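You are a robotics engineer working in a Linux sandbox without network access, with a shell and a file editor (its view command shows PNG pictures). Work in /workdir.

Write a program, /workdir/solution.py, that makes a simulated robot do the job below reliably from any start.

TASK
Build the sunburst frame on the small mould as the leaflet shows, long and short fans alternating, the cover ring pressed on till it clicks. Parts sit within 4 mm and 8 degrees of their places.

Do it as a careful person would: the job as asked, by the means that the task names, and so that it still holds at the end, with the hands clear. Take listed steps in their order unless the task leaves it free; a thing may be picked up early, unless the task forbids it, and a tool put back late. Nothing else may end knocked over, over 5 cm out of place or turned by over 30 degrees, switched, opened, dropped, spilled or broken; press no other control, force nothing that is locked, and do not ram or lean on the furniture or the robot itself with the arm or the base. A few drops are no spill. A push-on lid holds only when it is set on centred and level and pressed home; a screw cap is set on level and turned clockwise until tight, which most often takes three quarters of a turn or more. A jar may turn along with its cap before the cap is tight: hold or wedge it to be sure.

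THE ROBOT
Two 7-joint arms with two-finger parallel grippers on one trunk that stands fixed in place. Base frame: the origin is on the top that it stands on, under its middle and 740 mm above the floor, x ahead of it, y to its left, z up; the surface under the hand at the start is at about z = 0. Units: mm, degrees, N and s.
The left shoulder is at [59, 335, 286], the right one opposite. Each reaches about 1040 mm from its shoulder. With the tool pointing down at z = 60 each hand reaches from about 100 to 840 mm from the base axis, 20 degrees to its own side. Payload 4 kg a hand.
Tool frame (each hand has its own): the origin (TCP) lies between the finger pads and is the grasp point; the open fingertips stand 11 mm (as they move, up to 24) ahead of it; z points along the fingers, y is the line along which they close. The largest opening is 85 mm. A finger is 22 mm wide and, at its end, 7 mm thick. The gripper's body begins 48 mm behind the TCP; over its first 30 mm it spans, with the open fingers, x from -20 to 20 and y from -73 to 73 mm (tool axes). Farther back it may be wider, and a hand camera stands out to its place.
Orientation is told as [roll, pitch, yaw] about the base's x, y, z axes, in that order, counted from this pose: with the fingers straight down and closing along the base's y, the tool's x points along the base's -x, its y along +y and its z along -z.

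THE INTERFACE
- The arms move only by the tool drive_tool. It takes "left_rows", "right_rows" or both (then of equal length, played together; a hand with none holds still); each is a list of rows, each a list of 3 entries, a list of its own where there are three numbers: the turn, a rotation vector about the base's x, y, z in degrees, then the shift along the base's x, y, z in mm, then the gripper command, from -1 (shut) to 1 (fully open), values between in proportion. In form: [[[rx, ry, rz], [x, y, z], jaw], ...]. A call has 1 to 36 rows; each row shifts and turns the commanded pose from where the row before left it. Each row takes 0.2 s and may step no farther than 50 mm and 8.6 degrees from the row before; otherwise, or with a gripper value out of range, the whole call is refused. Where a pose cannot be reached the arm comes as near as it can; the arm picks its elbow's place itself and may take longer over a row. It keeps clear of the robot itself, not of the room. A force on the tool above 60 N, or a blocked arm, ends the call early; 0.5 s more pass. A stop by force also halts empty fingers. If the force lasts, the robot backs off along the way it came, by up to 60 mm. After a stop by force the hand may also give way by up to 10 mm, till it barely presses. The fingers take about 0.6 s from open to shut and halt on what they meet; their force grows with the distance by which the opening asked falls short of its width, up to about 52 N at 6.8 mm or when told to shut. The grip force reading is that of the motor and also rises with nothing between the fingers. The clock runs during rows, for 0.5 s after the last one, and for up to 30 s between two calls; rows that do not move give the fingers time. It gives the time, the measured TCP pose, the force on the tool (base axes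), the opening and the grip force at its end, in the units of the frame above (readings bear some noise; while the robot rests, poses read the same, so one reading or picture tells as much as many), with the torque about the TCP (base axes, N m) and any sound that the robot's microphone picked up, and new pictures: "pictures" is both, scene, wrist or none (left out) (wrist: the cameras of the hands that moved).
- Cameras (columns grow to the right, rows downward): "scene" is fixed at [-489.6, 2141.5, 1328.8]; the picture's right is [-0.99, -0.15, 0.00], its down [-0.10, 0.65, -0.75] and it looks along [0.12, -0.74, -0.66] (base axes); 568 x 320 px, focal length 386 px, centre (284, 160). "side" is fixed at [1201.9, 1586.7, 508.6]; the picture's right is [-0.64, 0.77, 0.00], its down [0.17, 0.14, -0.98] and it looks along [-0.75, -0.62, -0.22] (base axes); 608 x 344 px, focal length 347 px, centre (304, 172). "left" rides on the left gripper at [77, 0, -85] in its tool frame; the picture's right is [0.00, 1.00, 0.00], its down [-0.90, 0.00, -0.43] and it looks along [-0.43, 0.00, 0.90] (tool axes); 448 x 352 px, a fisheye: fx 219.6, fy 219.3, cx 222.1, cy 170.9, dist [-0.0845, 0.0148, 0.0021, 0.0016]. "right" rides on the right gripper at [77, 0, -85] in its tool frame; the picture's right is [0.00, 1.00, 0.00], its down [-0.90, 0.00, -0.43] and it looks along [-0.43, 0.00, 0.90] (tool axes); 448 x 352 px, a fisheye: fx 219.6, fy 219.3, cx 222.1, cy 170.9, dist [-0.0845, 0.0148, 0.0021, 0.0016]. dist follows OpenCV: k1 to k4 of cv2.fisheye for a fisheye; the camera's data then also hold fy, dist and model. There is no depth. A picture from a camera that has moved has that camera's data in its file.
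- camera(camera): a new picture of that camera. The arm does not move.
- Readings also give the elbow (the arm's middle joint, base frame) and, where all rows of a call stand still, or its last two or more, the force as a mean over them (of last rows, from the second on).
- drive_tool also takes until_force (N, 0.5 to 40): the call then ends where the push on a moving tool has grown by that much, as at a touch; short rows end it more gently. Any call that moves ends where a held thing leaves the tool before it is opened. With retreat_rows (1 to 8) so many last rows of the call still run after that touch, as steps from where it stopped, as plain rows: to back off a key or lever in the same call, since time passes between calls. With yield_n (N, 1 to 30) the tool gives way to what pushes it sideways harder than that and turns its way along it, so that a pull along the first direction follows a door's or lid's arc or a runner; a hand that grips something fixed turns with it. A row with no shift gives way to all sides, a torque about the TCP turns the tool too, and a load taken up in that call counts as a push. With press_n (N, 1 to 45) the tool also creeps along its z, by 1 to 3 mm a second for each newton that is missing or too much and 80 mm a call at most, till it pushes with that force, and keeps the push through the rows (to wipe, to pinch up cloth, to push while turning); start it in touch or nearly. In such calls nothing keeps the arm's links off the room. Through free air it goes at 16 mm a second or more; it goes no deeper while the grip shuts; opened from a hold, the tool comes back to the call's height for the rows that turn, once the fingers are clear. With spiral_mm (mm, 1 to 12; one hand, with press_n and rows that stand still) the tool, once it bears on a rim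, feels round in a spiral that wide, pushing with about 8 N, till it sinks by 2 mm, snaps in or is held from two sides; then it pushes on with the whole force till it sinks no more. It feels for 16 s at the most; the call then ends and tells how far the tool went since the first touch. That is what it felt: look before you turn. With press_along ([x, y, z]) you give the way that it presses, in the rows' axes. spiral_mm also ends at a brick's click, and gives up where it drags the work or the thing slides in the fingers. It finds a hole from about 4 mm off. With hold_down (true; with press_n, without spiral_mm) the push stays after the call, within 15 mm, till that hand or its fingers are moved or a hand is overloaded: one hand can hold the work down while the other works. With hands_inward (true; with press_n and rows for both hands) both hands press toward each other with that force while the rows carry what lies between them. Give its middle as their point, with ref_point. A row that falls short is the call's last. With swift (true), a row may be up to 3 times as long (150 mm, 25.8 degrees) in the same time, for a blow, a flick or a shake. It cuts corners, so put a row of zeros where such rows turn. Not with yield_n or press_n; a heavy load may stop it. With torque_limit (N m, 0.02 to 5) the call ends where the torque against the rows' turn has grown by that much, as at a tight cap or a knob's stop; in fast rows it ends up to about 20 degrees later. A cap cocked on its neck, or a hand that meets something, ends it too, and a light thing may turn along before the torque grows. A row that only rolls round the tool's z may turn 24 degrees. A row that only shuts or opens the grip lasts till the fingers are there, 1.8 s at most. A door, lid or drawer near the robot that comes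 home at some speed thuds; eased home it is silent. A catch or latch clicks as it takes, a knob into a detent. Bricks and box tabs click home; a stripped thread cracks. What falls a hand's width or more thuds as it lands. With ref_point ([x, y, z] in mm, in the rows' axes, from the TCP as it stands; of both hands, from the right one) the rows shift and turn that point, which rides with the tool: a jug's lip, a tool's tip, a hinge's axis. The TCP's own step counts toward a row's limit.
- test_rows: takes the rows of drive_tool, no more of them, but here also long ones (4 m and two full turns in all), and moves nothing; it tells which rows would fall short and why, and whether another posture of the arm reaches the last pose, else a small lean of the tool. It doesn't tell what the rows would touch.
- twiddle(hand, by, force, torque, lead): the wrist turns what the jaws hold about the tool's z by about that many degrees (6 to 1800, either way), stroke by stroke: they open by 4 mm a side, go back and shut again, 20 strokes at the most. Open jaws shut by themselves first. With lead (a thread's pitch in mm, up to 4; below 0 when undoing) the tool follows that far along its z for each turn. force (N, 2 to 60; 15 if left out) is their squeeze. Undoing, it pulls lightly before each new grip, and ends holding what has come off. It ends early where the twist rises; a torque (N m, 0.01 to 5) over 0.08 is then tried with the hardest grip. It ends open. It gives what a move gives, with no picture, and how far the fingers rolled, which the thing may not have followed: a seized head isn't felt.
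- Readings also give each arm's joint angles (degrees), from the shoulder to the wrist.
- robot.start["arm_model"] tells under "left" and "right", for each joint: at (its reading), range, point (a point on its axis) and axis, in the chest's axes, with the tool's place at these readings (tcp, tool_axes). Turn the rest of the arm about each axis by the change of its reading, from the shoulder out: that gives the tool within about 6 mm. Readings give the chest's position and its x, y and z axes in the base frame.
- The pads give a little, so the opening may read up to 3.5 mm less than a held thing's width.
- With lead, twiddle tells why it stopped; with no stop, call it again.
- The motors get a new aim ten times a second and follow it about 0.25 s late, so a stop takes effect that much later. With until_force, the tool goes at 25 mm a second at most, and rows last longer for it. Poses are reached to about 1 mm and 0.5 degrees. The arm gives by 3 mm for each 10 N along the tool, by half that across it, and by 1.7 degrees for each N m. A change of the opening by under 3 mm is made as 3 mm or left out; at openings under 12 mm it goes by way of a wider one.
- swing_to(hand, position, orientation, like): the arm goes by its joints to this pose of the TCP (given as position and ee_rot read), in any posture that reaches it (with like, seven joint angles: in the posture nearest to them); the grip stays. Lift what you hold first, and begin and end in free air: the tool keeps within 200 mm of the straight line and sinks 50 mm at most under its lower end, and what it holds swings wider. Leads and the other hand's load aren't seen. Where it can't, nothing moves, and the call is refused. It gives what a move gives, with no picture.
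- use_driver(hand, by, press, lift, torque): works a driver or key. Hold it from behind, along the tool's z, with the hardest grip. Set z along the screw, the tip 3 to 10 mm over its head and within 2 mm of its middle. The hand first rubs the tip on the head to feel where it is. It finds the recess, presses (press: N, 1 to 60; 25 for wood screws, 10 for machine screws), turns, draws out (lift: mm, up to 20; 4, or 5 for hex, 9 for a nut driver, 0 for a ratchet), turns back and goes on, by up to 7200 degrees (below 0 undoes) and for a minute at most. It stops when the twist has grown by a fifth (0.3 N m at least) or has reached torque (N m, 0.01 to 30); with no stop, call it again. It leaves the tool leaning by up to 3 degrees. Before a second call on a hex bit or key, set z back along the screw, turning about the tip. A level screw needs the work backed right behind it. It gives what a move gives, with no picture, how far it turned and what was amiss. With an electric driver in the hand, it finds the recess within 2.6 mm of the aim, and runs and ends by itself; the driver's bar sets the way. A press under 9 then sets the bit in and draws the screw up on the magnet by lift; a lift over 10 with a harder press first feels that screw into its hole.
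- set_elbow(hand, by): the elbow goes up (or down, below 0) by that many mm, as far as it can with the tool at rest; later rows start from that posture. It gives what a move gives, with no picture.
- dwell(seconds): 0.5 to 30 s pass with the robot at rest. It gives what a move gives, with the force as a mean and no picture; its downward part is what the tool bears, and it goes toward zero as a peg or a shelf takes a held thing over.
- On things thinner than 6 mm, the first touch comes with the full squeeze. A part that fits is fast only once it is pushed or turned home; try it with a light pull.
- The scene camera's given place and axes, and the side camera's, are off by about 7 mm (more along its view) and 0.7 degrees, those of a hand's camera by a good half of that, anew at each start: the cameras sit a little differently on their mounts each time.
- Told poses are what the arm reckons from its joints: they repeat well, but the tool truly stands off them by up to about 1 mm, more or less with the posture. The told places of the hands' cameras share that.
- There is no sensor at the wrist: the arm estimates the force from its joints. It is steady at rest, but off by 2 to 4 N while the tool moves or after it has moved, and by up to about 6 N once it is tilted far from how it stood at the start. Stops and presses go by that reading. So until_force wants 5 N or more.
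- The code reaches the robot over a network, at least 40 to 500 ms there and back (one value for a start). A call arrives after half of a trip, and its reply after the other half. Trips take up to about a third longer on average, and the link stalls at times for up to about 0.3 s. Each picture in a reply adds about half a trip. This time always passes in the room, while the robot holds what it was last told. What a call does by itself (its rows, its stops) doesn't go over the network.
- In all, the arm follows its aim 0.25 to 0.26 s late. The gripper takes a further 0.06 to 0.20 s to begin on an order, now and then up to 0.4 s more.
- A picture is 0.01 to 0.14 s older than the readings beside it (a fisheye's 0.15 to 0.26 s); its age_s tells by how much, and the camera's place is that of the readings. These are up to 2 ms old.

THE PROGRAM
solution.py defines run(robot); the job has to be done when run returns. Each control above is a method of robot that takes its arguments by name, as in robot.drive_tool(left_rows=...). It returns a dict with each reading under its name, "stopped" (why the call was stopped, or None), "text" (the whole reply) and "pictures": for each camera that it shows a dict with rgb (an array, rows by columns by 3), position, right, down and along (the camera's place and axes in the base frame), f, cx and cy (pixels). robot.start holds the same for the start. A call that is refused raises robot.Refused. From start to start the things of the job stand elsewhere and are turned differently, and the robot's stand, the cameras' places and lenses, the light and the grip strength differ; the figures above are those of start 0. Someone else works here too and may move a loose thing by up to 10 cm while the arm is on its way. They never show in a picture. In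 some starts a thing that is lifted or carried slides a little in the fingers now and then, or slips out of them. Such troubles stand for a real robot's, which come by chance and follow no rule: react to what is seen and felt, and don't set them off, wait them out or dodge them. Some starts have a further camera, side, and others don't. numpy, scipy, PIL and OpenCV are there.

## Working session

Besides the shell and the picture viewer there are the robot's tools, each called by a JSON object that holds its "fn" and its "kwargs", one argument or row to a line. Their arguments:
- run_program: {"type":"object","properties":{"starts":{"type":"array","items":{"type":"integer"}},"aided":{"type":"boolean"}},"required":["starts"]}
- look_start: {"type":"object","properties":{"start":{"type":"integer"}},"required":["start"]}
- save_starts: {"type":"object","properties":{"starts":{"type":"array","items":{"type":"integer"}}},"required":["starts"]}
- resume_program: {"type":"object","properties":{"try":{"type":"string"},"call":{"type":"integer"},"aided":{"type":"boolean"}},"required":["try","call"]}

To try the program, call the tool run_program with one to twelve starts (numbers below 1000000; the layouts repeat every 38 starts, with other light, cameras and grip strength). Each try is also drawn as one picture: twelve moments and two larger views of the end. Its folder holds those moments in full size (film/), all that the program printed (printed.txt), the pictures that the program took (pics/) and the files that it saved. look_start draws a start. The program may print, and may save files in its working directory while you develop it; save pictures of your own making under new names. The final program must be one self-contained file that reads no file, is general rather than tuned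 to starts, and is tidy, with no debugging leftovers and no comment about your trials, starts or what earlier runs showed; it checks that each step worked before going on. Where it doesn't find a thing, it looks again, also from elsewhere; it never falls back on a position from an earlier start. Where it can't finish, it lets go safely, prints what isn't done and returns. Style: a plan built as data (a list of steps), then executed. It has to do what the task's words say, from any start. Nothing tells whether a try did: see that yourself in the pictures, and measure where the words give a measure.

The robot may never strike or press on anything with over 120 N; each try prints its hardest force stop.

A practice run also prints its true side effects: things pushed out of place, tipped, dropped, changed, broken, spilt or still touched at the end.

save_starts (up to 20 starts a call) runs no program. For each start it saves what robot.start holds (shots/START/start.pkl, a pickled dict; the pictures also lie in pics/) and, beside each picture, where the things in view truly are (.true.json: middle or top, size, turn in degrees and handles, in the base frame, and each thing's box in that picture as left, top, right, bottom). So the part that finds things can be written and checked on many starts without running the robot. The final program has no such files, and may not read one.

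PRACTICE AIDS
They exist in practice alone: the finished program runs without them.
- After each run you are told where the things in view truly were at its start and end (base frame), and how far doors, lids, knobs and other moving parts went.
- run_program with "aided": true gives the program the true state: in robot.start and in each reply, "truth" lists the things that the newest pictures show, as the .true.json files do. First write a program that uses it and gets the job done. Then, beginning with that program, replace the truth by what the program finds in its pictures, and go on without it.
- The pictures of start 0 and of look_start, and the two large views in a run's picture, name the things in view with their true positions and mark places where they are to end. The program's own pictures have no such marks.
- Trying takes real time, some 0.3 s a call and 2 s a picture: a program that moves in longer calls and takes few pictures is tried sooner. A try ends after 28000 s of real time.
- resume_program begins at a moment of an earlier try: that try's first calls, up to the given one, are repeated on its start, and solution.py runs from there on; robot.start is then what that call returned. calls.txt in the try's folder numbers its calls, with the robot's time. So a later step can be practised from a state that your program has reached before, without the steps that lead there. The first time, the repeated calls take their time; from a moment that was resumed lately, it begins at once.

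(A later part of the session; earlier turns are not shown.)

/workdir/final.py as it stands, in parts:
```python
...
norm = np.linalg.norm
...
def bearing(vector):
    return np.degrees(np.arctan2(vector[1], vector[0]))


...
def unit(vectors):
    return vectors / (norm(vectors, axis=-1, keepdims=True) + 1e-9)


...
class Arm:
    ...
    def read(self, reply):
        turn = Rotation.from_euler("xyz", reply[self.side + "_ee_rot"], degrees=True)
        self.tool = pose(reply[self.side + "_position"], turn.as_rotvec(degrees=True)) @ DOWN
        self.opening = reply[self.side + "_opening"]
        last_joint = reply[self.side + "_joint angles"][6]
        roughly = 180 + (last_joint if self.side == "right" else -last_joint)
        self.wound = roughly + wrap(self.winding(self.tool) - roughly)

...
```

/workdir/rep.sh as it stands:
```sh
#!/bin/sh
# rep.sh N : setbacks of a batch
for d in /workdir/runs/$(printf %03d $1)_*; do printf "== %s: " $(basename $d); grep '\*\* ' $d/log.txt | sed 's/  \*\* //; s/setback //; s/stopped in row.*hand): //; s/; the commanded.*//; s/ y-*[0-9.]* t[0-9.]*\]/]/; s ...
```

{"fn": "run_program", "kwargs": {
  "starts": [164,165,166,167,168,169,170,171,172,173,174,175]
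}}

```text
start 164: the program ran to its end; ended at 738 s after 400 calls; force stops 0; side effects: none; picture: runs/020_start164/film.png
truly, at the start (base frame, mm): outer hoop middle [528.0, -292.0, 15.0], turned 90.0 degrees; slotted ring middle [528.0, -292.0, 18.0], turned 90.0 degrees; long ray fan middle [727.0, 266.0, 22.0], turned 90.0 degrees; long ray fan middle [685.0, 266.0, 22.0], turned 90.0 degrees; long ray fan middle [643.0, 266.0, 22.0], turned 90.0 degrees; long ray fan middle [601.0, 266.0, 22.0], turned 90.0 degrees; long ray fan middle [559.0, 266.0, 22.0], turned 90.0 degrees; long ray fan middle [517.0, 266.0, 22.0], turned 90.0 degrees; long ray fan middle [475.0, 266.0, 22.0], turned 90.0 degrees; long ray fan middle [433.0, 266.0, 22.0], turned 90.0 degrees; short ray fan middle [727.0, 396.0, 22.0], turned 90.0 degrees; short ray fan middle [685.0, 396.0, 22.0], turned 90.0 degrees; short ray fan middle [643.0, 396.0, 22.0], turned 90.0 degrees; short ray fan middle [601.0, 396.0, 22.0], turned 90.0 degrees; short ray fan middle [559.0, 396.0, 22.0], turned 90.0 degrees; short ray fan middle [517.0, 396.0, 22.0], turned 90.0 degrees
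truly, at the end (base frame, mm): outer hoop middle [557.0, 30.0, 60.0], turned 90.0 degrees; slotted ring middle [554.0, 30.0, 66.0], turned 90.0 degrees; long ray fan middle [555.0, -72.0, 68.0], turned -89.0 degrees; long ray fan middle [482.0, -42.0, 68.0], turned -135.0 degrees; long ray fan middle [453.0, 30.0, 68.0], turned -179.0 degrees; long ray fan middle [482.0, 101.0, 68.0], turned 136.0 degrees; long ray fan middle [554.0, 131.0, 68.0], turned 90.0 degrees; long ray fan middle [626.0, -42.0, 68.0], turned -45.0 degrees; long ray fan middle [655.0, 30.0, 68.0], turned 0.0 degrees; long ray fan middle [626.0, 101.0, 68.0], turned 45.0 degrees; short ray fan middle [589.0, 115.0, 68.0], turned 68.0 degrees; short ray fan middle [638.0, 65.0, 68.0], turned 22.0 degrees; short ray fan middle [639.0, -5.0, 68.0], turned -23.0 degrees; short ray fan middle [589.0, -53.0, 68.0], turned -67.0 degrees; short ray fan middle [519.0, -55.0, 68.0], turned -112.0 degrees; short ray fan middle [470.0, -5.0, 68.0], turned -158.0 degrees
The sunburst frame is built.

start 165: the program ran to its end; ended at 740 s after 414 calls; force stops 0; side effects: none; picture: runs/020_start165/film.png
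truly, at the start (base frame, mm): outer hoop middle [528.0, -342.0, 15.0], turned 90.0 degrees; slotted ring middle [528.0, -342.0, 18.0], turned 90.0 degrees; long ray fan middle [727.0, 215.0, 22.0], turned 90.0 degrees; long ray fan middle [685.0, 215.0, 22.0], turned 90.0 degrees; long ray fan middle [643.0, 215.0, 22.0], turned 90.0 degrees; long ray fan middle [601.0, 215.0, 22.0], turned 90.0 degrees; long ray fan middle [559.0, 215.0, 22.0], turned 90.0 degrees; long ray fan middle [517.0, 215.0, 22.0], turned 90.0 degrees; long ray fan middle [475.0, 215.0, 22.0], turned 90.0 degrees; long ray fan middle [433.0, 215.0, 22.0], turned 90.0 degrees; short ray fan middle [727.0, 346.0, 22.0], turned 90.0 degrees; short ray fan middle [685.0, 346.0, 22.0], turned 90.0 degrees; short ray fan middle [643.0, 346.0, 22.0], turned 90.0 degrees; short ray fan middle [601.0, 345.0, 22.0], turned 90.0 degrees; short ray fan middle [559.0, 345.0, 22.0], turned 90.0 degrees; short ray fan middle [517.0, 345.0, 22.0], turned 90.0 degrees
truly, at the end (base frame, mm): outer hoop middle [556.0, -21.0, 60.0], turned 90.0 degrees; slotted ring middle [556.0, -21.0, 66.0], turned 90.0 degrees; long ray fan middle [485.0, -92.0, 68.0], turned -134.0 degrees; long ray fan middle [456.0, -20.0, 68.0], turned 179.0 degrees; long ray fan middle [485.0, 51.0, 68.0], turned 134.0 degrees; long ray fan middle [555.0, 80.0, 68.0], turned 91.0 degrees; long ray fan middle [556.0, -121.0, 68.0], turned -89.0 degrees; long ray fan middle [627.0, -92.0, 68.0], turned -45.0 degrees; long ray fan middle [656.0, -21.0, 68.0], turned 0.0 degrees; long ray fan middle [627.0, 50.0, 68.0], turned 45.0 degrees; short ray fan middle [521.0, 63.0, 68.0], turned 112.0 degrees; short ray fan middle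 [640.0, 14.0, 68.0], turned 24.0 degrees; short ray fan middle [472.0, 14.0, 68.0], turned 157.0 degrees; short ray fan middle [522.0, -104.0, 68.0], turned -112.0 degrees; short ray fan middle [472.0, -55.0, 68.0], turned -158.0 degrees; short ray fan middle [591.0, -104.0, 68.0], turned -66.0 degrees
The sunburst frame is built.

start 166: the program ran to its end; ended at 693 s after 398 calls; force stops 0; side effects: none; picture: runs/020_start166/film.png
truly, at the start (base frame, mm): outer hoop middle [528.0, -342.0, 15.0], turned 90.0 degrees; slotted ring middle [528.0, -342.0, 18.0], turned 90.0 degrees; long ray fan middle [727.0, 215.0, 22.0], turned 90.0 degrees; long ray fan middle [685.0, 215.0, 22.0], turned 90.0 degrees; long ray fan middle [643.0, 215.0, 22.0], turned 90.0 degrees; long ray fan middle [601.0, 215.0, 22.0], turned 90.0 degrees; long ray fan middle [559.0, 215.0, 22.0], turned 90.0 degrees; long ray fan middle [517.0, 215.0, 22.0], turned 90.0 degrees; long ray fan middle [475.0, 215.0, 22.0], turned 90.0 degrees; long ray fan middle [433.0, 215.0, 22.0], turned 90.0 degrees; short ray fan middle [727.0, 346.0, 22.0], turned 90.0 degrees; short ray fan middle [685.0, 346.0, 22.0], turned 90.0 degrees; short ray fan middle [643.0, 346.0, 22.0], turned 90.0 degrees; short ray fan middle [601.0, 345.0, 22.0], turned 90.0 degrees; short ray fan middle [559.0, 345.0, 22.0], turned 90.0 degrees; short ray fan middle [517.0, 345.0, 22.0], turned 90.0 degrees
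truly, at the end (base frame, mm): outer hoop middle [557.0, -20.0, 60.0], turned 90.0 degrees; slotted ring middle [556.0, -21.0, 66.0], turned 90.0 degrees; long ray fan middle [455.0, -20.0, 68.0], turned 180.0 degrees; long ray fan middle [484.0, -92.0, 68.0], turned -135.0 degrees; long ray fan middle [484.0, 52.0, 68.0], turned 135.0 degrees; long ray fan middle [556.0, 81.0, 68.0], turned 91.0 degrees; long ray fan middle [556.0, -122.0, 68.0], turned -91.0 degrees; long ray fan middle [628.0, -92.0, 68.0], turned -46.0 degrees; long ray fan middle [657.0, -21.0, 68.0], turned 0.0 degrees; long ray fan middle [628.0, 51.0, 68.0], turned 45.0 degrees; short ray fan middle [521.0, 64.0, 68.0], turned 113.0 degrees; short ray fan middle [591.0, 63.0, 68.0], turned 68.0 degrees; short ray fan middle [472.0, 14.0, 68.0], turned 158.0 degrees; short ray fan middle [640.0, 14.0, 68.0], turned 22.0 degrees; short ray fan middle [640.0, -56.0, 68.0], turned -23.0 degrees; short ray fan middle [471.0, -57.0, 68.0], turned -157.0 degrees
The sunburst frame is built.

start 167: the program ran to its end; ended at 663 s after 396 calls; force stops 0; side effects: none; picture: runs/020_start167/film.png
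truly, at the start (base frame, mm): outer hoop middle [528.0, -342.0, 15.0], turned 90.0 degrees; slotted ring middle [528.0, -342.0, 18.0], turned 90.0 degrees; long ray fan middle [727.0, 215.0, 22.0], turned 90.0 degrees; long ray fan middle [685.0, 215.0, 22.0], turned 90.0 degrees; long ray fan middle [643.0, 215.0, 22.0], turned 90.0 degrees; long ray fan middle [601.0, 215.0, 22.0], turned 90.0 degrees; long ray fan middle [559.0, 215.0, 22.0], turned 90.0 degrees; long ray fan middle [517.0, 215.0, 22.0], turned 90.0 degrees; long ray fan middle [475.0, 215.0, 22.0], turned 90.0 degrees; long ray fan middle [433.0, 215.0, 22.0], turned 90.0 degrees; short ray fan middle [727.0, 346.0, 22.0], turned 90.0 degrees; short ray fan middle [685.0, 346.0, 22.0], turned 90.0 degrees; short ray fan middle [643.0, 346.0, 22.0], turned 90.0 degrees; short ray fan middle [601.0, 345.0, 22.0], turned 90.0 degrees; short ray fan middle [559.0, 345.0, 22.0], turned 90.0 degrees; short ray fan middle [517.0, 345.0, 22.0], turned 90.0 degrees
truly, at the end (base frame, mm): outer hoop middle [557.0, -19.0, 60.0], turned 90.0 degrees; slotted ring middle [555.0, -21.0, 66.0], turned 91.0 degrees; long ray fan middle [483.0, -91.0, 68.0], turned -137.0 degrees; long ray fan middle [454.0, -20.0, 68.0], turned 179.0 degrees; long ray fan middle [483.0, 51.0, 68.0], turned 134.0 degrees; long ray fan middle [554.0, 81.0, 68.0], turned 90.0 degrees; long ray fan middle [555.0, -123.0, 68.0], turned -90.0 degrees; long ray fan middle [626.0, -91.0, 68.0], turned -44.0 degrees; long ray fan middle [654.0, -19.0, 68.0], turned 1.0 degrees; long ray fan middle [625.0, 52.0, 68.0], turned 47.0 degrees; short ray fan middle [469.0, 15.0, 68.0], turned 156.0 degrees; short ray fan middle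 [519.0, 66.0, 68.0], turned 111.0 degrees; short ray fan middle [470.0, -56.0, 68.0], turned -157.0 degrees; short ray fan middle [590.0, -103.0, 68.0], turned -67.0 degrees; short ray fan middle [520.0, -104.0, 68.0], turned -114.0 degrees; short ray fan middle [638.0, -54.0, 68.0], turned -21.0 degrees
The sunburst frame is built.

start 168: the program ran to its end; ended at 839 s after 399 calls; force stops 0; side effects: none; picture: runs/020_start168/film.png
truly, at the start (base frame, mm): outer hoop middle [528.0, -342.0, 15.0], turned 90.0 degrees; slotted ring middle [528.0, -342.0, 18.0], turned 90.0 degrees; long ray fan middle [727.0, 215.0, 22.0], turned 90.0 degrees; long ray fan middle [685.0, 215.0, 22.0], turned 90.0 degrees; long ray fan middle [643.0, 215.0, 22.0], turned 90.0 degrees; long ray fan middle [601.0, 215.0, 22.0], turned 90.0 degrees; long ray fan middle [559.0, 215.0, 22.0], turned 90.0 degrees; long ray fan middle [517.0, 215.0, 22.0], turned 90.0 degrees; long ray fan middle [475.0, 215.0, 22.0], turned 90.0 degrees; long ray fan middle [433.0, 215.0, 22.0], turned 90.0 degrees; short ray fan middle [727.0, 346.0, 22.0], turned 90.0 degrees; short ray fan middle [685.0, 346.0, 22.0], turned 90.0 degrees; short ray fan middle [643.0, 346.0, 22.0], turned 90.0 degrees; short ray fan middle [601.0, 345.0, 22.0], turned 90.0 degrees; short ray fan middle [559.0, 345.0, 22.0], turned 90.0 degrees; short ray fan middle [517.0, 345.0, 22.0], turned 90.0 degrees
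truly, at the end (base frame, mm): outer hoop middle [556.0, -20.0, 60.0], turned 90.0 degrees; slotted ring middle [554.0, -19.0, 66.0], turned 91.0 degrees; long ray fan middle [484.0, -90.0, 68.0], turned -136.0 degrees; long ray fan middle [454.0, -19.0, 68.0], turned 179.0 degrees; long ray fan middle [483.0, 52.0, 68.0], turned 134.0 degrees; long ray fan middle [554.0, 82.0, 68.0], turned 89.0 degrees; long ray fan middle [555.0, -119.0, 68.0], turned -90.0 degrees; long ray fan middle [625.0, -90.0, 68.0], turned -47.0 degrees; long ray fan middle [655.0, -20.0, 68.0], turned -1.0 degrees; long ray fan middle [625.0, 52.0, 68.0], turned 45.0 degrees; short ray fan middle [519.0, 65.0, 68.0], turned 112.0 degrees; short ray fan middle [470.0, 15.0, 68.0], turned 157.0 degrees; short ray fan middle [519.0, -104.0, 68.0], turned -114.0 degrees; short ray fan middle [470.0, -54.0, 68.0], turned -158.0 degrees; short ray fan middle [589.0, -103.0, 68.0], turned -69.0 degrees; short ray fan middle [588.0, 65.0, 68.0], turned 68.0 degrees
The sunburst frame is built.

start 169: the program ran to its end; ended at 661 s after 396 calls; force stops 0; side effects: none; picture: runs/020_start169/film.png
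truly, at the start (base frame, mm): outer hoop middle [528.0, -342.0, 15.0], turned 90.0 degrees; slotted ring middle [528.0, -342.0, 18.0], turned 90.0 degrees; long ray fan middle [727.0, 216.0, 22.0], turned 90.0 degrees; long ray fan middle [685.0, 216.0, 22.0], turned 90.0 degrees; long ray fan middle [643.0, 216.0, 22.0], turned 90.0 degrees; long ray fan middle [601.0, 216.0, 22.0], turned 90.0 degrees; long ray fan middle [559.0, 216.0, 22.0], turned 90.0 degrees; long ray fan middle [517.0, 216.0, 22.0], turned 90.0 degrees; long ray fan middle [475.0, 216.0, 22.0], turned 90.0 degrees; long ray fan middle [433.0, 216.0, 22.0], turned 90.0 degrees; short ray fan middle [727.0, 346.0, 22.0], turned 90.0 degrees; short ray fan middle [685.0, 346.0, 22.0], turned 90.0 degrees; short ray fan middle [643.0, 346.0, 22.0], turned 90.0 degrees; short ray fan middle [601.0, 346.0, 22.0], turned 90.0 degrees; short ray fan middle [559.0, 346.0, 22.0], turned 90.0 degrees; short ray fan middle [517.0, 346.0, 22.0], turned 90.0 degrees
truly, at the end (base frame, mm): outer hoop middle [557.0, -19.0, 60.0], turned 90.0 degrees; slotted ring middle [554.0, -19.0, 66.0], turned 91.0 degrees; long ray fan middle [484.0, -91.0, 68.0], turned -135.0 degrees; long ray fan middle [454.0, -20.0, 68.0], turned 179.0 degrees; long ray fan middle [483.0, 52.0, 68.0], turned 135.0 degrees; long ray fan middle [554.0, 81.0, 68.0], turned 89.0 degrees; long ray fan middle [555.0, -119.0, 68.0], turned -89.0 degrees; long ray fan middle [627.0, -89.0, 68.0], turned -43.0 degrees; long ray fan middle [654.0, -19.0, 68.0], turned -1.0 degrees; long ray fan middle [624.0, 52.0, 68.0], turned 45.0 degrees; short ray fan middle [519.0, 65.0, 68.0], turned 112.0 degrees; short ray fan middle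 [588.0, 64.0, 68.0], turned 68.0 degrees; short ray fan middle [638.0, 17.0, 68.0], turned 23.0 degrees; short ray fan middle [469.0, 17.0, 68.0], turned 156.0 degrees; short ray fan middle [638.0, -53.0, 68.0], turned -22.0 degrees; short ray fan middle [519.0, -103.0, 68.0], turned -114.0 degrees
The sunburst frame is built.

start 170: the program ran to its end; ended at 705 s after 397 calls; force stops 0; side effects: none; picture: runs/020_start170/film.png
truly, at the start (base frame, mm): outer hoop middle [528.0, -342.0, 15.0], turned 90.0 degrees; slotted ring middle [528.0, -342.0, 18.0], turned 90.0 degrees; long ray fan middle [727.0, 216.0, 22.0], turned 90.0 degrees; long ray fan middle [685.0, 216.0, 22.0], turned 90.0 degrees; long ray fan middle [643.0, 216.0, 22.0], turned 90.0 degrees; long ray fan middle [601.0, 216.0, 22.0], turned 90.0 degrees; long ray fan middle [559.0, 216.0, 22.0], turned 90.0 degrees; long ray fan middle [517.0, 216.0, 22.0], turned 90.0 degrees; long ray fan middle [475.0, 216.0, 22.0], turned 90.0 degrees; long ray fan middle [433.0, 216.0, 22.0], turned 90.0 degrees; short ray fan middle [727.0, 346.0, 22.0], turned 90.0 degrees; short ray fan middle [685.0, 346.0, 22.0], turned 90.0 degrees; short ray fan middle [643.0, 346.0, 22.0], turned 90.0 degrees; short ray fan middle [601.0, 346.0, 22.0], turned 90.0 degrees; short ray fan middle [559.0, 346.0, 22.0], turned 90.0 degrees; short ray fan middle [517.0, 346.0, 22.0], turned 90.0 degrees
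truly, at the end (base frame, mm): outer hoop middle [557.0, -20.0, 60.0], turned 90.0 degrees; slotted ring middle [555.0, -21.0, 66.0], turned 89.0 degrees; long ray fan middle [555.0, -122.0, 68.0], turned -88.0 degrees; long ray fan middle [483.0, -92.0, 68.0], turned -134.0 degrees; long ray fan middle [455.0, -20.0, 68.0], turned -179.0 degrees; long ray fan middle [485.0, 51.0, 68.0], turned 135.0 degrees; long ray fan middle [556.0, 81.0, 68.0], turned 89.0 degrees; long ray fan middle [626.0, -92.0, 68.0], turned -43.0 degrees; long ray fan middle [658.0, -21.0, 68.0], turned 1.0 degrees; long ray fan middle [627.0, 50.0, 68.0], turned 45.0 degrees; short ray fan middle [521.0, 64.0, 68.0], turned 111.0 degrees; short ray fan middle [472.0, 15.0, 68.0], turned 158.0 degrees; short ray fan middle [472.0, -55.0, 68.0], turned -156.0 degrees; short ray fan middle [520.0, -105.0, 68.0], turned -111.0 degrees; short ray fan middle [640.0, -57.0, 68.0], turned -22.0 degrees; short ray fan middle [590.0, -106.0, 68.0], turned -66.0 degrees
The sunburst frame is built.

start 171: the program ran to its end; ended at 914 s after 457 calls; force stops 0; side effects: none; picture: runs/020_start171/film.png
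truly, at the start (base frame, mm): outer hoop middle [478.0, -392.0, 15.0], turned 90.0 degrees; slotted ring middle [478.0, -392.0, 18.0], turned 90.0 degrees; long ray fan middle [677.0, 166.0, 22.0], turned 90.0 degrees; long ray fan middle [635.0, 166.0, 22.0], turned 90.0 degrees; long ray fan middle [593.0, 166.0, 22.0], turned 90.0 degrees; long ray fan middle [551.0, 166.0, 22.0], turned 90.0 degrees; long ray fan middle [509.0, 166.0, 22.0], turned 90.0 degrees; long ray fan middle [467.0, 166.0, 22.0], turned 90.0 degrees; long ray fan middle [425.0, 166.0, 22.0], turned 90.0 degrees; long ray fan middle [383.0, 166.0, 22.0], turned 90.0 degrees; short ray fan middle [677.0, 296.0, 22.0], turned 90.0 degrees; short ray fan middle [635.0, 296.0, 22.0], turned 90.0 degrees; short ray fan middle [593.0, 296.0, 22.0], turned 90.0 degrees; short ray fan middle [551.0, 296.0, 22.0], turned 90.0 degrees; short ray fan middle [509.0, 296.0, 22.0], turned 90.0 degrees; short ray fan middle [467.0, 296.0, 22.0], turned 90.0 degrees
truly, at the end (base frame, mm): outer hoop middle [507.0, -70.0, 60.0], turned 90.0 degrees; slotted ring middle [505.0, -71.0, 66.0], turned 90.0 degrees; long ray fan middle [403.0, -71.0, 68.0], turned -180.0 degrees; long ray fan middle [434.0, 1.0, 68.0], turned 135.0 degrees; long ray fan middle [505.0, 31.0, 68.0], turned 90.0 degrees; long ray fan middle [434.0, -143.0, 68.0], turned -134.0 degrees; long ray fan middle [576.0, -141.0, 68.0], turned -44.0 degrees; long ray fan middle [505.0, -172.0, 68.0], turned -90.0 degrees; long ray fan middle [606.0, -70.0, 68.0], turned 1.0 degrees; long ray fan middle [576.0, 1.0, 68.0], turned 46.0 degrees; short ray fan middle [589.0, -36.0, 68.0], turned 23.0 degrees; short ray fan middle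 [589.0, -105.0, 68.0], turned -23.0 degrees; short ray fan middle [540.0, 13.0, 68.0], turned 67.0 degrees; short ray fan middle [470.0, 13.0, 68.0], turned 113.0 degrees; short ray fan middle [540.0, -154.0, 68.0], turned -68.0 degrees; short ray fan middle [421.0, -36.0, 68.0], turned 157.0 degrees
The sunburst frame is built.

start 172: the program ran to its end; ended at 762 s after 397 calls; force stops 0; side effects: none; picture: runs/020_start172/film.png
truly, at the start (base frame, mm): outer hoop middle [528.0, -342.0, 15.0], turned 90.0 degrees; slotted ring middle [528.0, -342.0, 18.0], turned 90.0 degrees; long ray fan middle [727.0, 216.0, 22.0], turned 90.0 degrees; long ray fan middle [685.0, 216.0, 22.0], turned 90.0 degrees; long ray fan middle [643.0, 216.0, 22.0], turned 90.0 degrees; long ray fan middle [601.0, 216.0, 22.0], turned 90.0 degrees; long ray fan middle [559.0, 216.0, 22.0], turned 90.0 degrees; long ray fan middle [517.0, 216.0, 22.0], turned 90.0 degrees; long ray fan middle [475.0, 216.0, 22.0], turned 90.0 degrees; long ray fan middle [433.0, 216.0, 22.0], turned 90.0 degrees; short ray fan middle [727.0, 346.0, 22.0], turned 90.0 degrees; short ray fan middle [685.0, 346.0, 22.0], turned 90.0 degrees; short ray fan middle [643.0, 346.0, 22.0], turned 90.0 degrees; short ray fan middle [601.0, 346.0, 22.0], turned 90.0 degrees; short ray fan middle [559.0, 346.0, 22.0], turned 90.0 degrees; short ray fan middle [517.0, 346.0, 22.0], turned 90.0 degrees
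truly, at the end (base frame, mm): outer hoop middle [557.0, -20.0, 60.0], turned 90.0 degrees; slotted ring middle [555.0, -19.0, 66.0], turned 90.0 degrees; long ray fan middle [455.0, -19.0, 68.0], turned -180.0 degrees; long ray fan middle [484.0, 52.0, 68.0], turned 135.0 degrees; long ray fan middle [555.0, 81.0, 68.0], turned 90.0 degrees; long ray fan middle [485.0, -90.0, 68.0], turned -134.0 degrees; long ray fan middle [557.0, -120.0, 68.0], turned -89.0 degrees; long ray fan middle [628.0, -90.0, 68.0], turned -45.0 degrees; long ray fan middle [657.0, -19.0, 68.0], turned -1.0 degrees; long ray fan middle [627.0, 52.0, 68.0], turned 44.0 degrees; short ray fan middle [521.0, 64.0, 68.0], turned 112.0 degrees; short ray fan middle [472.0, -54.0, 68.0], turned -156.0 degrees; short ray fan middle [471.0, 16.0, 68.0], turned 158.0 degrees; short ray fan middle [521.0, -104.0, 68.0], turned -111.0 degrees; short ray fan middle [640.0, -54.0, 68.0], turned -24.0 degrees; short ray fan middle [590.0, 65.0, 68.0], turned 67.0 degrees
The sunburst frame is built.

start 173: the program ran to its end; ended at 731 s after 397 calls; force stops 0; side effects: none; picture: runs/020_start173/film.png
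truly, at the start (base frame, mm): outer hoop middle [528.0, -342.0, 15.0], turned 90.0 degrees; slotted ring middle [528.0, -342.0, 18.0], turned 90.0 degrees; long ray fan middle [727.0, 215.0, 22.0], turned 90.0 degrees; long ray fan middle [685.0, 215.0, 22.0], turned 90.0 degrees; long ray fan middle [643.0, 215.0, 22.0], turned 90.0 degrees; long ray fan middle [601.0, 215.0, 22.0], turned 90.0 degrees; long ray fan middle [559.0, 215.0, 22.0], turned 90.0 degrees; long ray fan middle [517.0, 215.0, 22.0], turned 90.0 degrees; long ray fan middle [475.0, 215.0, 22.0], turned 90.0 degrees; long ray fan middle [433.0, 215.0, 22.0], turned 90.0 degrees; short ray fan middle [727.0, 346.0, 22.0], turned 90.0 degrees; short ray fan middle [685.0, 346.0, 22.0], turned 90.0 degrees; short ray fan middle [643.0, 346.0, 22.0], turned 90.0 degrees; short ray fan middle [601.0, 345.0, 22.0], turned 90.0 degrees; short ray fan middle [559.0, 345.0, 22.0], turned 90.0 degrees; short ray fan middle [517.0, 345.0, 22.0], turned 90.0 degrees
truly, at the end (base frame, mm): outer hoop middle [557.0, -20.0, 60.0], turned 90.0 degrees; slotted ring middle [555.0, -19.0, 66.0], turned 90.0 degrees; long ray fan middle [484.0, 52.0, 68.0], turned 136.0 degrees; long ray fan middle [555.0, 81.0, 68.0], turned 90.0 degrees; long ray fan middle [455.0, -20.0, 68.0], turned -178.0 degrees; long ray fan middle [485.0, -90.0, 68.0], turned -134.0 degrees; long ray fan middle [555.0, -119.0, 68.0], turned -90.0 degrees; long ray fan middle [625.0, -91.0, 68.0], turned -46.0 degrees; long ray fan middle [655.0, -19.0, 68.0], turned -1.0 degrees; long ray fan middle [626.0, 52.0, 68.0], turned 44.0 degrees; short ray fan middle [470.0, -54.0, 68.0], turned -157.0 degrees; short ray fan middle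 [471.0, 16.0, 68.0], turned 159.0 degrees; short ray fan middle [520.0, 65.0, 68.0], turned 114.0 degrees; short ray fan middle [520.0, -102.0, 68.0], turned -113.0 degrees; short ray fan middle [638.0, 16.0, 68.0], turned 23.0 degrees; short ray fan middle [589.0, -102.0, 68.0], turned -69.0 degrees
The sunburst frame is built.

start 174: the program ran to its end; ended at 796 s after 398 calls; force stops 0; side effects: none; picture: runs/020_start174/film.png
truly, at the start (base frame, mm): outer hoop middle [478.0, -342.0, 15.0], turned 90.0 degrees; slotted ring middle [478.0, -342.0, 18.0], turned 90.0 degrees; long ray fan middle [677.0, 216.0, 22.0], turned 90.0 degrees; long ray fan middle [635.0, 216.0, 22.0], turned 90.0 degrees; long ray fan middle [593.0, 216.0, 22.0], turned 90.0 degrees; long ray fan middle [551.0, 216.0, 22.0], turned 90.0 degrees; long ray fan middle [509.0, 216.0, 22.0], turned 90.0 degrees; long ray fan middle [467.0, 216.0, 22.0], turned 90.0 degrees; long ray fan middle [425.0, 216.0, 22.0], turned 90.0 degrees; long ray fan middle [383.0, 216.0, 22.0], turned 90.0 degrees; short ray fan middle [677.0, 346.0, 22.0], turned 90.0 degrees; short ray fan middle [635.0, 346.0, 22.0], turned 90.0 degrees; short ray fan middle [593.0, 346.0, 22.0], turned 90.0 degrees; short ray fan middle [551.0, 346.0, 22.0], turned 90.0 degrees; short ray fan middle [509.0, 346.0, 22.0], turned 90.0 degrees; short ray fan middle [467.0, 346.0, 22.0], turned 90.0 degrees
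truly, at the end (base frame, mm): outer hoop middle [508.0, -19.0, 60.0], turned 90.0 degrees; slotted ring middle [505.0, -20.0, 66.0], turned 90.0 degrees; long ray fan middle [404.0, -20.0, 68.0], turned 179.0 degrees; long ray fan middle [433.0, 50.0, 68.0], turned 136.0 degrees; long ray fan middle [505.0, 81.0, 68.0], turned 90.0 degrees; long ray fan middle [434.0, -91.0, 68.0], turned -136.0 degrees; long ray fan middle [504.0, -124.0, 68.0], turned -92.0 degrees; long ray fan middle [576.0, -91.0, 68.0], turned -45.0 degrees; long ray fan middle [576.0, 51.0, 68.0], turned 46.0 degrees; long ray fan middle [605.0, -20.0, 68.0], turned 1.0 degrees; short ray fan middle [470.0, 64.0, 68.0], turned 112.0 degrees; short ray fan middle [421.0, 15.0, 68.0], turned 157.0 degrees; short ray fan middle [540.0, 63.0, 68.0], turned 67.0 degrees; short ray fan middle [422.0, -55.0, 68.0], turned -158.0 degrees; short ray fan middle [540.0, -104.0, 68.0], turned -67.0 degrees; short ray fan middle [471.0, -104.0, 68.0], turned -112.0 degrees
Stopped: out of place: hoop 0. Not done: check the frame

start 175: the program ran to its end; ended at 726 s after 400 calls; force stops 0; side effects: none; picture: runs/020_start175/film.png
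truly, at the start (base frame, mm): outer hoop middle [528.0, -342.0, 15.0], turned 90.0 degrees; slotted ring middle [528.0, -342.0, 18.0], turned 90.0 degrees; long ray fan middle [727.0, 216.0, 22.0], turned 90.0 degrees; long ray fan middle [685.0, 216.0, 22.0], turned 90.0 degrees; long ray fan middle [643.0, 216.0, 22.0], turned 90.0 degrees; long ray fan middle [601.0, 216.0, 22.0], turned 90.0 degrees; long ray fan middle [559.0, 216.0, 22.0], turned 90.0 degrees; long ray fan middle [517.0, 216.0, 22.0], turned 90.0 degrees; long ray fan middle [475.0, 216.0, 22.0], turned 90.0 degrees; long ray fan middle [433.0, 216.0, 22.0], turned 90.0 degrees; short ray fan middle [727.0, 346.0, 22.0], turned 90.0 degrees; short ray fan middle [685.0, 346.0, 22.0], turned 90.0 degrees; short ray fan middle [643.0, 346.0, 22.0], turned 90.0 degrees; short ray fan middle [601.0, 346.0, 22.0], turned 90.0 degrees; short ray fan middle [559.0, 346.0, 22.0], turned 90.0 degrees; short ray fan middle [517.0, 346.0, 22.0], turned 90.0 degrees
truly, at the end (base frame, mm): outer hoop middle [557.0, -21.0, 60.0], turned 90.0 degrees; slotted ring middle [555.0, -20.0, 66.0], turned 90.0 degrees; long ray fan middle [555.0, -122.0, 68.0], turned -90.0 degrees; long ray fan middle [483.0, -93.0, 68.0], turned -134.0 degrees; long ray fan middle [453.0, -21.0, 68.0], turned -179.0 degrees; long ray fan middle [484.0, 51.0, 68.0], turned 136.0 degrees; long ray fan middle [554.0, 81.0, 68.0], turned 91.0 degrees; long ray fan middle [626.0, -93.0, 68.0], turned -47.0 degrees; long ray fan middle [655.0, -21.0, 68.0], turned -2.0 degrees; long ray fan middle [626.0, 51.0, 68.0], turned 45.0 degrees; short ray fan middle [589.0, 65.0, 68.0], turned 68.0 degrees; short ray fan middle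 [639.0, 15.0, 68.0], turned 23.0 degrees; short ray fan middle [638.0, -55.0, 68.0], turned -23.0 degrees; short ray fan middle [469.0, -56.0, 68.0], turned -156.0 degrees; short ray fan middle [519.0, 64.0, 68.0], turned 115.0 degrees; short ray fan middle [519.0, -106.0, 68.0], turned -113.0 degrees
The sunburst frame is built.
```

```bash
cd /workdir && ./rep.sh 20 | grep -v '^$' | grep ';'; cat > t34.py <<'E'
exec(open('off.py').read())
np.set_printoptions(suppress=True,linewidth=200,precision=1)
for n in sys.argv[1:]:
  for d in sorted(glob.glob(f'runs/{int(n):03d}_*')):
    L=open(d+'/log.txt').read().split('\n'); T=lambda l:np.array(re.findall(r'\[(\S+) (\S+) (\S+) y(\S+) t(\S+)\]',l)[-1],float)
    P=lambda l:np.array(re.findall(r'\[(\S+), (\S+), (\S+)\]',l)[:2],float)
    mo=[T(l) for l in L if l.startswith('mount')]; out=[]
    for nm in ('hoop','slotted ring'):
        i=max(k for k,l in enumerate(L) if l.startswith('put '+nm)); blk=L[i:i+30]
        ih=next(l for l in blk if 'in_hand' in l); tcp=P(next(l for l in blk if 'until_force' in l))[0]; op=P(blk[[k for k,l in enumerate(blk) if 'until_force' in l][0]+1])[0]
        tr=T(next(l for l in blk if 'track mould' in l)); st=T(next(l for l in blk if 'sits '+nm in l))
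        u=unit(tcp[:2]-tr[:2]); R=np.array([u,[-u[1],u[0]]])
        out.append(f"{nm[:4]} b{bearing(u):.0f} inhand t{T(ih)[4]:.1f} {re.search(r' d (\[.*?\])',ih)[1]} r{norm(tcp[:2]-tr[:2]):.1f} trk-cal{R@(tr[:2]-mo[-1][:2])} end{R@(st[:2]-tr[:2])}")
    print(d[14:],*out)
E
python3 t34.py 19 20
```

```text
152 hoop b-88 inhand t0.0 [-0.7 -1.2 -0.1] r109.9 trk-cal[ 0.1 -0.3] end[0.1 0.3] slot b-68 inhand t0.0 [-0.  -0.1  0.5] r47.2 trk-cal[ 0.7 -0.2] end[-1.6 -0.9]
153 hoop b-67 inhand t0.0 [-0.4  0.3  1. ] r110.5 trk-cal[0.5 0.5] end[0.1 0.5] slot b-68 inhand t0.0 [-0.1  1.4 -0.3] r49.2 trk-cal[1.  0.3] end[-0.8 -0. ]
154 hoop b-67 inhand t0.0 [-0.3 -0.8  0.9] r110.2 trk-cal[-0.3 -0.2] end[-0.5  0.6] slot b-67 inhand t0.0 [0.2 0.9 0.4] r49.0 trk-cal[ 0.2 -0.5] end[-0.7  0.3]
155 hoop b-67 inhand t0.0 [ 0.1 -0.6 -1.9] r109.9 trk-cal[ 0.1 -0.3] end[0.7 0.6] slot b-68 inhand t0.0 [ 0.5 -0.6 -0.1] r46.7 trk-cal[1.  0.1] end[-1.7 -0.4]
156 hoop b-67 inhand t0.0 [-1.1 -1.2 -2.7] r109.4 trk-cal[-0.1 -0.1] end[-0.7  0.9] slot b-68 inhand t0.0 [-0.1  0.2 -0.3] r47.9 trk-cal[0.6 0.3] end[-1.2  0.4]
157 hoop b-67 inhand t0.0 [-0.1 -0.3  1.3] r110.5 trk-cal[ 0.1 -0.3] end[-0.   0.8] slot b-67 inhand t0.0 [0.3 0.2 0.1] r48.5 trk-cal[1.2 0.1] end[-1.1 -0.3]
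158 hoop b-66 inhand t0.0 [-0.4 -0.9 -1.3] r110.5 trk-cal[ 0.2 -0.4] end[0.2 1.4] slot b-68 inhand t0.0 [-0.5  0.1 -0. ] r47.9 trk-cal[ 0.9 -0.1] end[-1.3 -0.8]
159 hoop b-68 inhand t0.0 [ 0.1 -0.8  0.9] r109.4 trk-cal[ 0.1 -0.4] end[-0.2  0.3] slot b-68 inhand t0.0 [-0.1 -0.2 -0.5] r47.8 trk-cal[0.6 0.1] end[-0.9 -0.8]
160 hoop b-67 inhand t0.0 [ 0.9 -0.5 -2.7] r109.4 trk-cal[ 0.8 -0.3] end[0.4 0.4] slot b-67 inhand t0.0 [ 0.8 -0.2  0.6] r47.7 trk-cal[ 1.7 -0.7] end[-0.8  1. ]
161 hoop b-67 inhand t0.0 [-0.  -1.1  1. ] r109.2 trk-cal[0.6 0.3] end[0.1 0.9] slot b-66 inhand t0.0 [ 0.3  0.5 -0.1] r49.5 trk-cal[ 0.5 -0.9] end[0.4 1.1]
162 hoop b-67 inhand t0.0 [-0.2 -0.9 -1.1] r110.6 trk-cal[-0.3 -0.2] end[-0.1  0.7] slot b-70 inhand t0.0 [-0.2  1.1  0.5] r48.5 trk-cal[0.6 0.2] end[-1.5 -1.1]
163 hoop b-67 inhand t0.0 [-0.8 -0.5  2.4] r110.6 trk-cal[-0.2 -0. ] end[-0.3  0.7] slot b-67 inhand t0.0 [-0.3  0.8  0.1] r48.6 trk-cal[ 0.4 -0.4] end[-1.2  0.6]
164 hoop b-67 inhand t0.0 [ 0.7 -0.7 -3. ] r110.3 trk-cal[ 0.3 -0.4] end[0.3 0.6] slot b-67 inhand t0.0 [ 0.  -1.1  0.3] r48.1 trk-cal[ 0.7 -0.7] end[-0.5  0.4]
165 hoop b-67 inhand t0.0 [-0.7 -0.5  0.8] r110.9 trk-cal[ 0.2 -0.2] end[0.5 0.6] slot b-67 inhand t0.0 [-0.   0.5 -0.1] r49.1 trk-cal[ 0.9 -0.4] end[-0.4  0.4]
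166 hoop b-67 inhand t0.0 [-1.2 -1.1 -3.2] r109.3 trk-cal[0.2 0.1] end[0.2 1. ] slot b-67 inhand t0.0 [ 0.2 -0.2  0.1] r47.3 trk-cal[ 0.6 -0.1] end[-1.6 -0.1]
167 hoop b-66 inhand t0.0 [-0.6  0.1  1.1] r111.2 trk-cal[-0.6 -0.2] end[-0.3  1. ] slot b-69 inhand t0.0 [-0.3  1.4  0.7] r49.1 trk-cal[0.2 0.2] end[-1.1 -1. ]
168 hoop b-67 inhand t0.0 [ 0.5 -0.9  1.9] r111.3 trk-cal[-1.2 -0.5] end[-0.1  0.6] slot b-67 inhand t0.0 [-0.5  0.4  0.3] r47.8 trk-cal[ 0.8 -0.2] end[-1.7  0.2]
169 hoop b-67 inhand t0.0 [ 0.1 -0.7  1. ] r109.9 trk-cal[0.5 0.2] end[-0.2  1.2] slot b-69 inhand t0.0 [-0.4  0.5  0.6] r48.3 trk-cal[1.2 0.4] end[-1.2 -1. ]
170 hoop b-68 inhand t0.0 [ 0.6 -0.4 -3.3] r109.4 trk-cal[ 0.6 -0.1] end[0.4 1. ] slot b-69 inhand t0.0 [ 0.8 -0.3  0.2] r47.4 trk-cal[1.6 0.2] end[-0.9 -0.5]
171 hoop b-89 inhand t0.0 [-0.  -1.5  1.8] r109.6 trk-cal[ 0.1 -0.1] end[-0.2  0.8] slot b-69 inhand t0.0 [ 0.3 -0.2  0.3] r48.1 trk-cal[1.1 0.4] end[-1.2 -1.1]
172 hoop b-67 inhand t0.0 [-0.  -1.3 -0.5] r109.7 trk-cal[0.  0.1] end[-0.  1.] slot b-66 inhand t0.0 [-0.2  0.2 -0. ] r48.2 trk-cal[ 0.4 -0.4] end[-0.6  0.8]
173 hoop b-67 inhand t0.0 [-0.7 -0.7 -0.3] r110.3 trk-cal[0.2 0.1] end[-0.1  1.1] slot b-67 inhand t0.0 [0.2 0.7 1.2] r48.4 trk-cal[ 0.8 -0.4] end[-0.8  0.4]
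174 hoop b-67 inhand t0.0 [-0.7 -1.3 -1.4] r109.8 trk-cal[ 0.1 -0. ] end[-0.5  1.4] slot b-69 inhand t0.0 [-0.4  0.9  0.1] r48.9 trk-cal[0.5 0.2] end[-0.7 -1.1]
175 hoop b-67 inhand t0.0 [-0.4 -0.6 -3. ] r109.7 trk-cal[ 0.6 -0.1] end[0.5 0.5] slot b-66 inhand t0.0 [-0.2 -0.8 -0.6] r47.2 trk-cal[ 1.6 -0.1] end[-1.3  0. ]
```

```bash
cd /workdir && grep -A13 "^put long fan 8 " runs/020_start174/log.txt | cut -c1-170;  grep -B1 -E "measure sits (hoop|long fan \[50. ?.. -12|long fan \[50[0-9.]* -12)" runs/020_start174/log.txt | grep -E "sits (hoop|long fan \[50[0-9.]* -12)" | cut -c1-170; grep "track slot" runs/020_start174/log.txt | tail -10 | cut -c1-120
```

```text
put long fan 8 [42.3 0.0 13.7 y-180.0 t0.4]
  #159 t333 l n27 [502.9, -108.9, 111.8] [-0.1, -0.3, -90.2] Fz 1.0 op 11.6  
  #160 camera {'camera': 'left'}
   measure track slotted ring [504.0 -20.3 57.0 y89.9 t0.0] d [0.6 0.  0. ] [0.  0.  0.1] sup 0.92
   measure in_hand long fan [502.9 -65.1 97.9 y-90.2 t0.0] d [-1.6 -0.1 -0. ] [-0.1  0.   0.1] sup 0.89
  #161 t335 l n2 [503.3, -107.8, 109.8] [-0.1, -0.2, -90.1] Fz 1.9 op 11.6  
  #162 t338 l n11 until_force=6 [502.7, -107.9, 81.9] [-0.1, -0.2, -90.1] Fz 2.1 op 11.6  
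  #163 t339 l n2 [502.8, -107.9, 82.2] [-0.1, -0.2, -90.1] Fz 2.2 op 18.8  
  #164 t341 l n4 [502.9, -107.8, 102.4] [-0.1, -0.2, -90.1] Fz 0.9 op 18.8  
check long fan 8
  #165 t342 l n2 [503.4, -107.5, 127.3] [-0.1, -0.3, -90.1] Fz 0.9 op 18.8  
  #166 t344 l n4 [503.6, -105.8, 161.8] [-0.4, 0.0, -90.2] Fz 1.0 op 60.3  
  #167 camera {'camera': 'left'}
   measure track slotted ring [503.7 -20.8 57.0 y89.3 t0.0] d [-0.5  0.4  0. ] [ 0.   0.  -0.5] sup 0.95
   measure sits hoop [505.8 -18.9 54.6 y89.9 t0.0] d [ 1.  -1.1  0.6] [ 0.  0. -0.] sup 0.98
   measure sits hoop [506.7 -19.9 55.1 y90.2 t0.0] d [ 2.1 -2.3  1.1] [ 0.  0. -0.] sup 0.78 0.78 0.79 0.76
   measure sits hoop [506.6 -18.4 55.1 y90.2 t0.0] d [ 3.6 -2.2  1.1] [0. 0. 0.] sup 0.73 0.75 0.80 0.75
   measure track slotted ring [504.7 -21.8 57.0 y90.0 t0.0] d [-0.2 -0.2  0. ] [ 0.  0. -0.] sup 0.94
   measure track slotted ring [504.9 -22.1 57.0 y90.1 t0.0] d [-0.3 -0.2  0. ] [0.  0.  0.1] sup 0.97
   measure track slotted ring [504.6 -21.7 57.0 y89.9 t0.0] d [0.4 0.3 0. ] [ 0.   0.  -0.1] sup 0.96
   measure track slotted ring [504.3 -21.8 57.0 y90.1 t0.0] d [-0.1  0.4  0. ] [0.  0.  0.2] sup 0.98
   measure track slotted ring [504.4 -22.0 57.0 y90.2 t0.0] d [-0.2 -0.2  0. ] [0.  0.  0.1] sup 0.96
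   measure track slotted ring [463.9 72.2 57.0 y90.6 t0.0] d [94.3 40.1  0. ] [0.  0.  0.4] sup 0.24
   measure track slotted ring [467.0 74.4 57.0 y90.3 t0.0] d [96.6 37.   0. ] [0.  0.  0.1] sup 0.22
   measure track slotted ring [463.2 -113.1 57.0 y91.8 t0.0] d [-90.9  41.6   0. ] [0.  0.  1.5] sup 0.19
   measure track slotted ring [599.7 -57.7 57.0 y89.9 t0.0] d [-36.1 -95.2   0. ] [ 0.   0.  -0.3] sup 0.19
   measure track slotted ring [544.9 77.6 57.0 y89.8 t0.0] d [ 99.5 -40.9   0. ] [ 0.   0.  -0.4] sup 0.22
```

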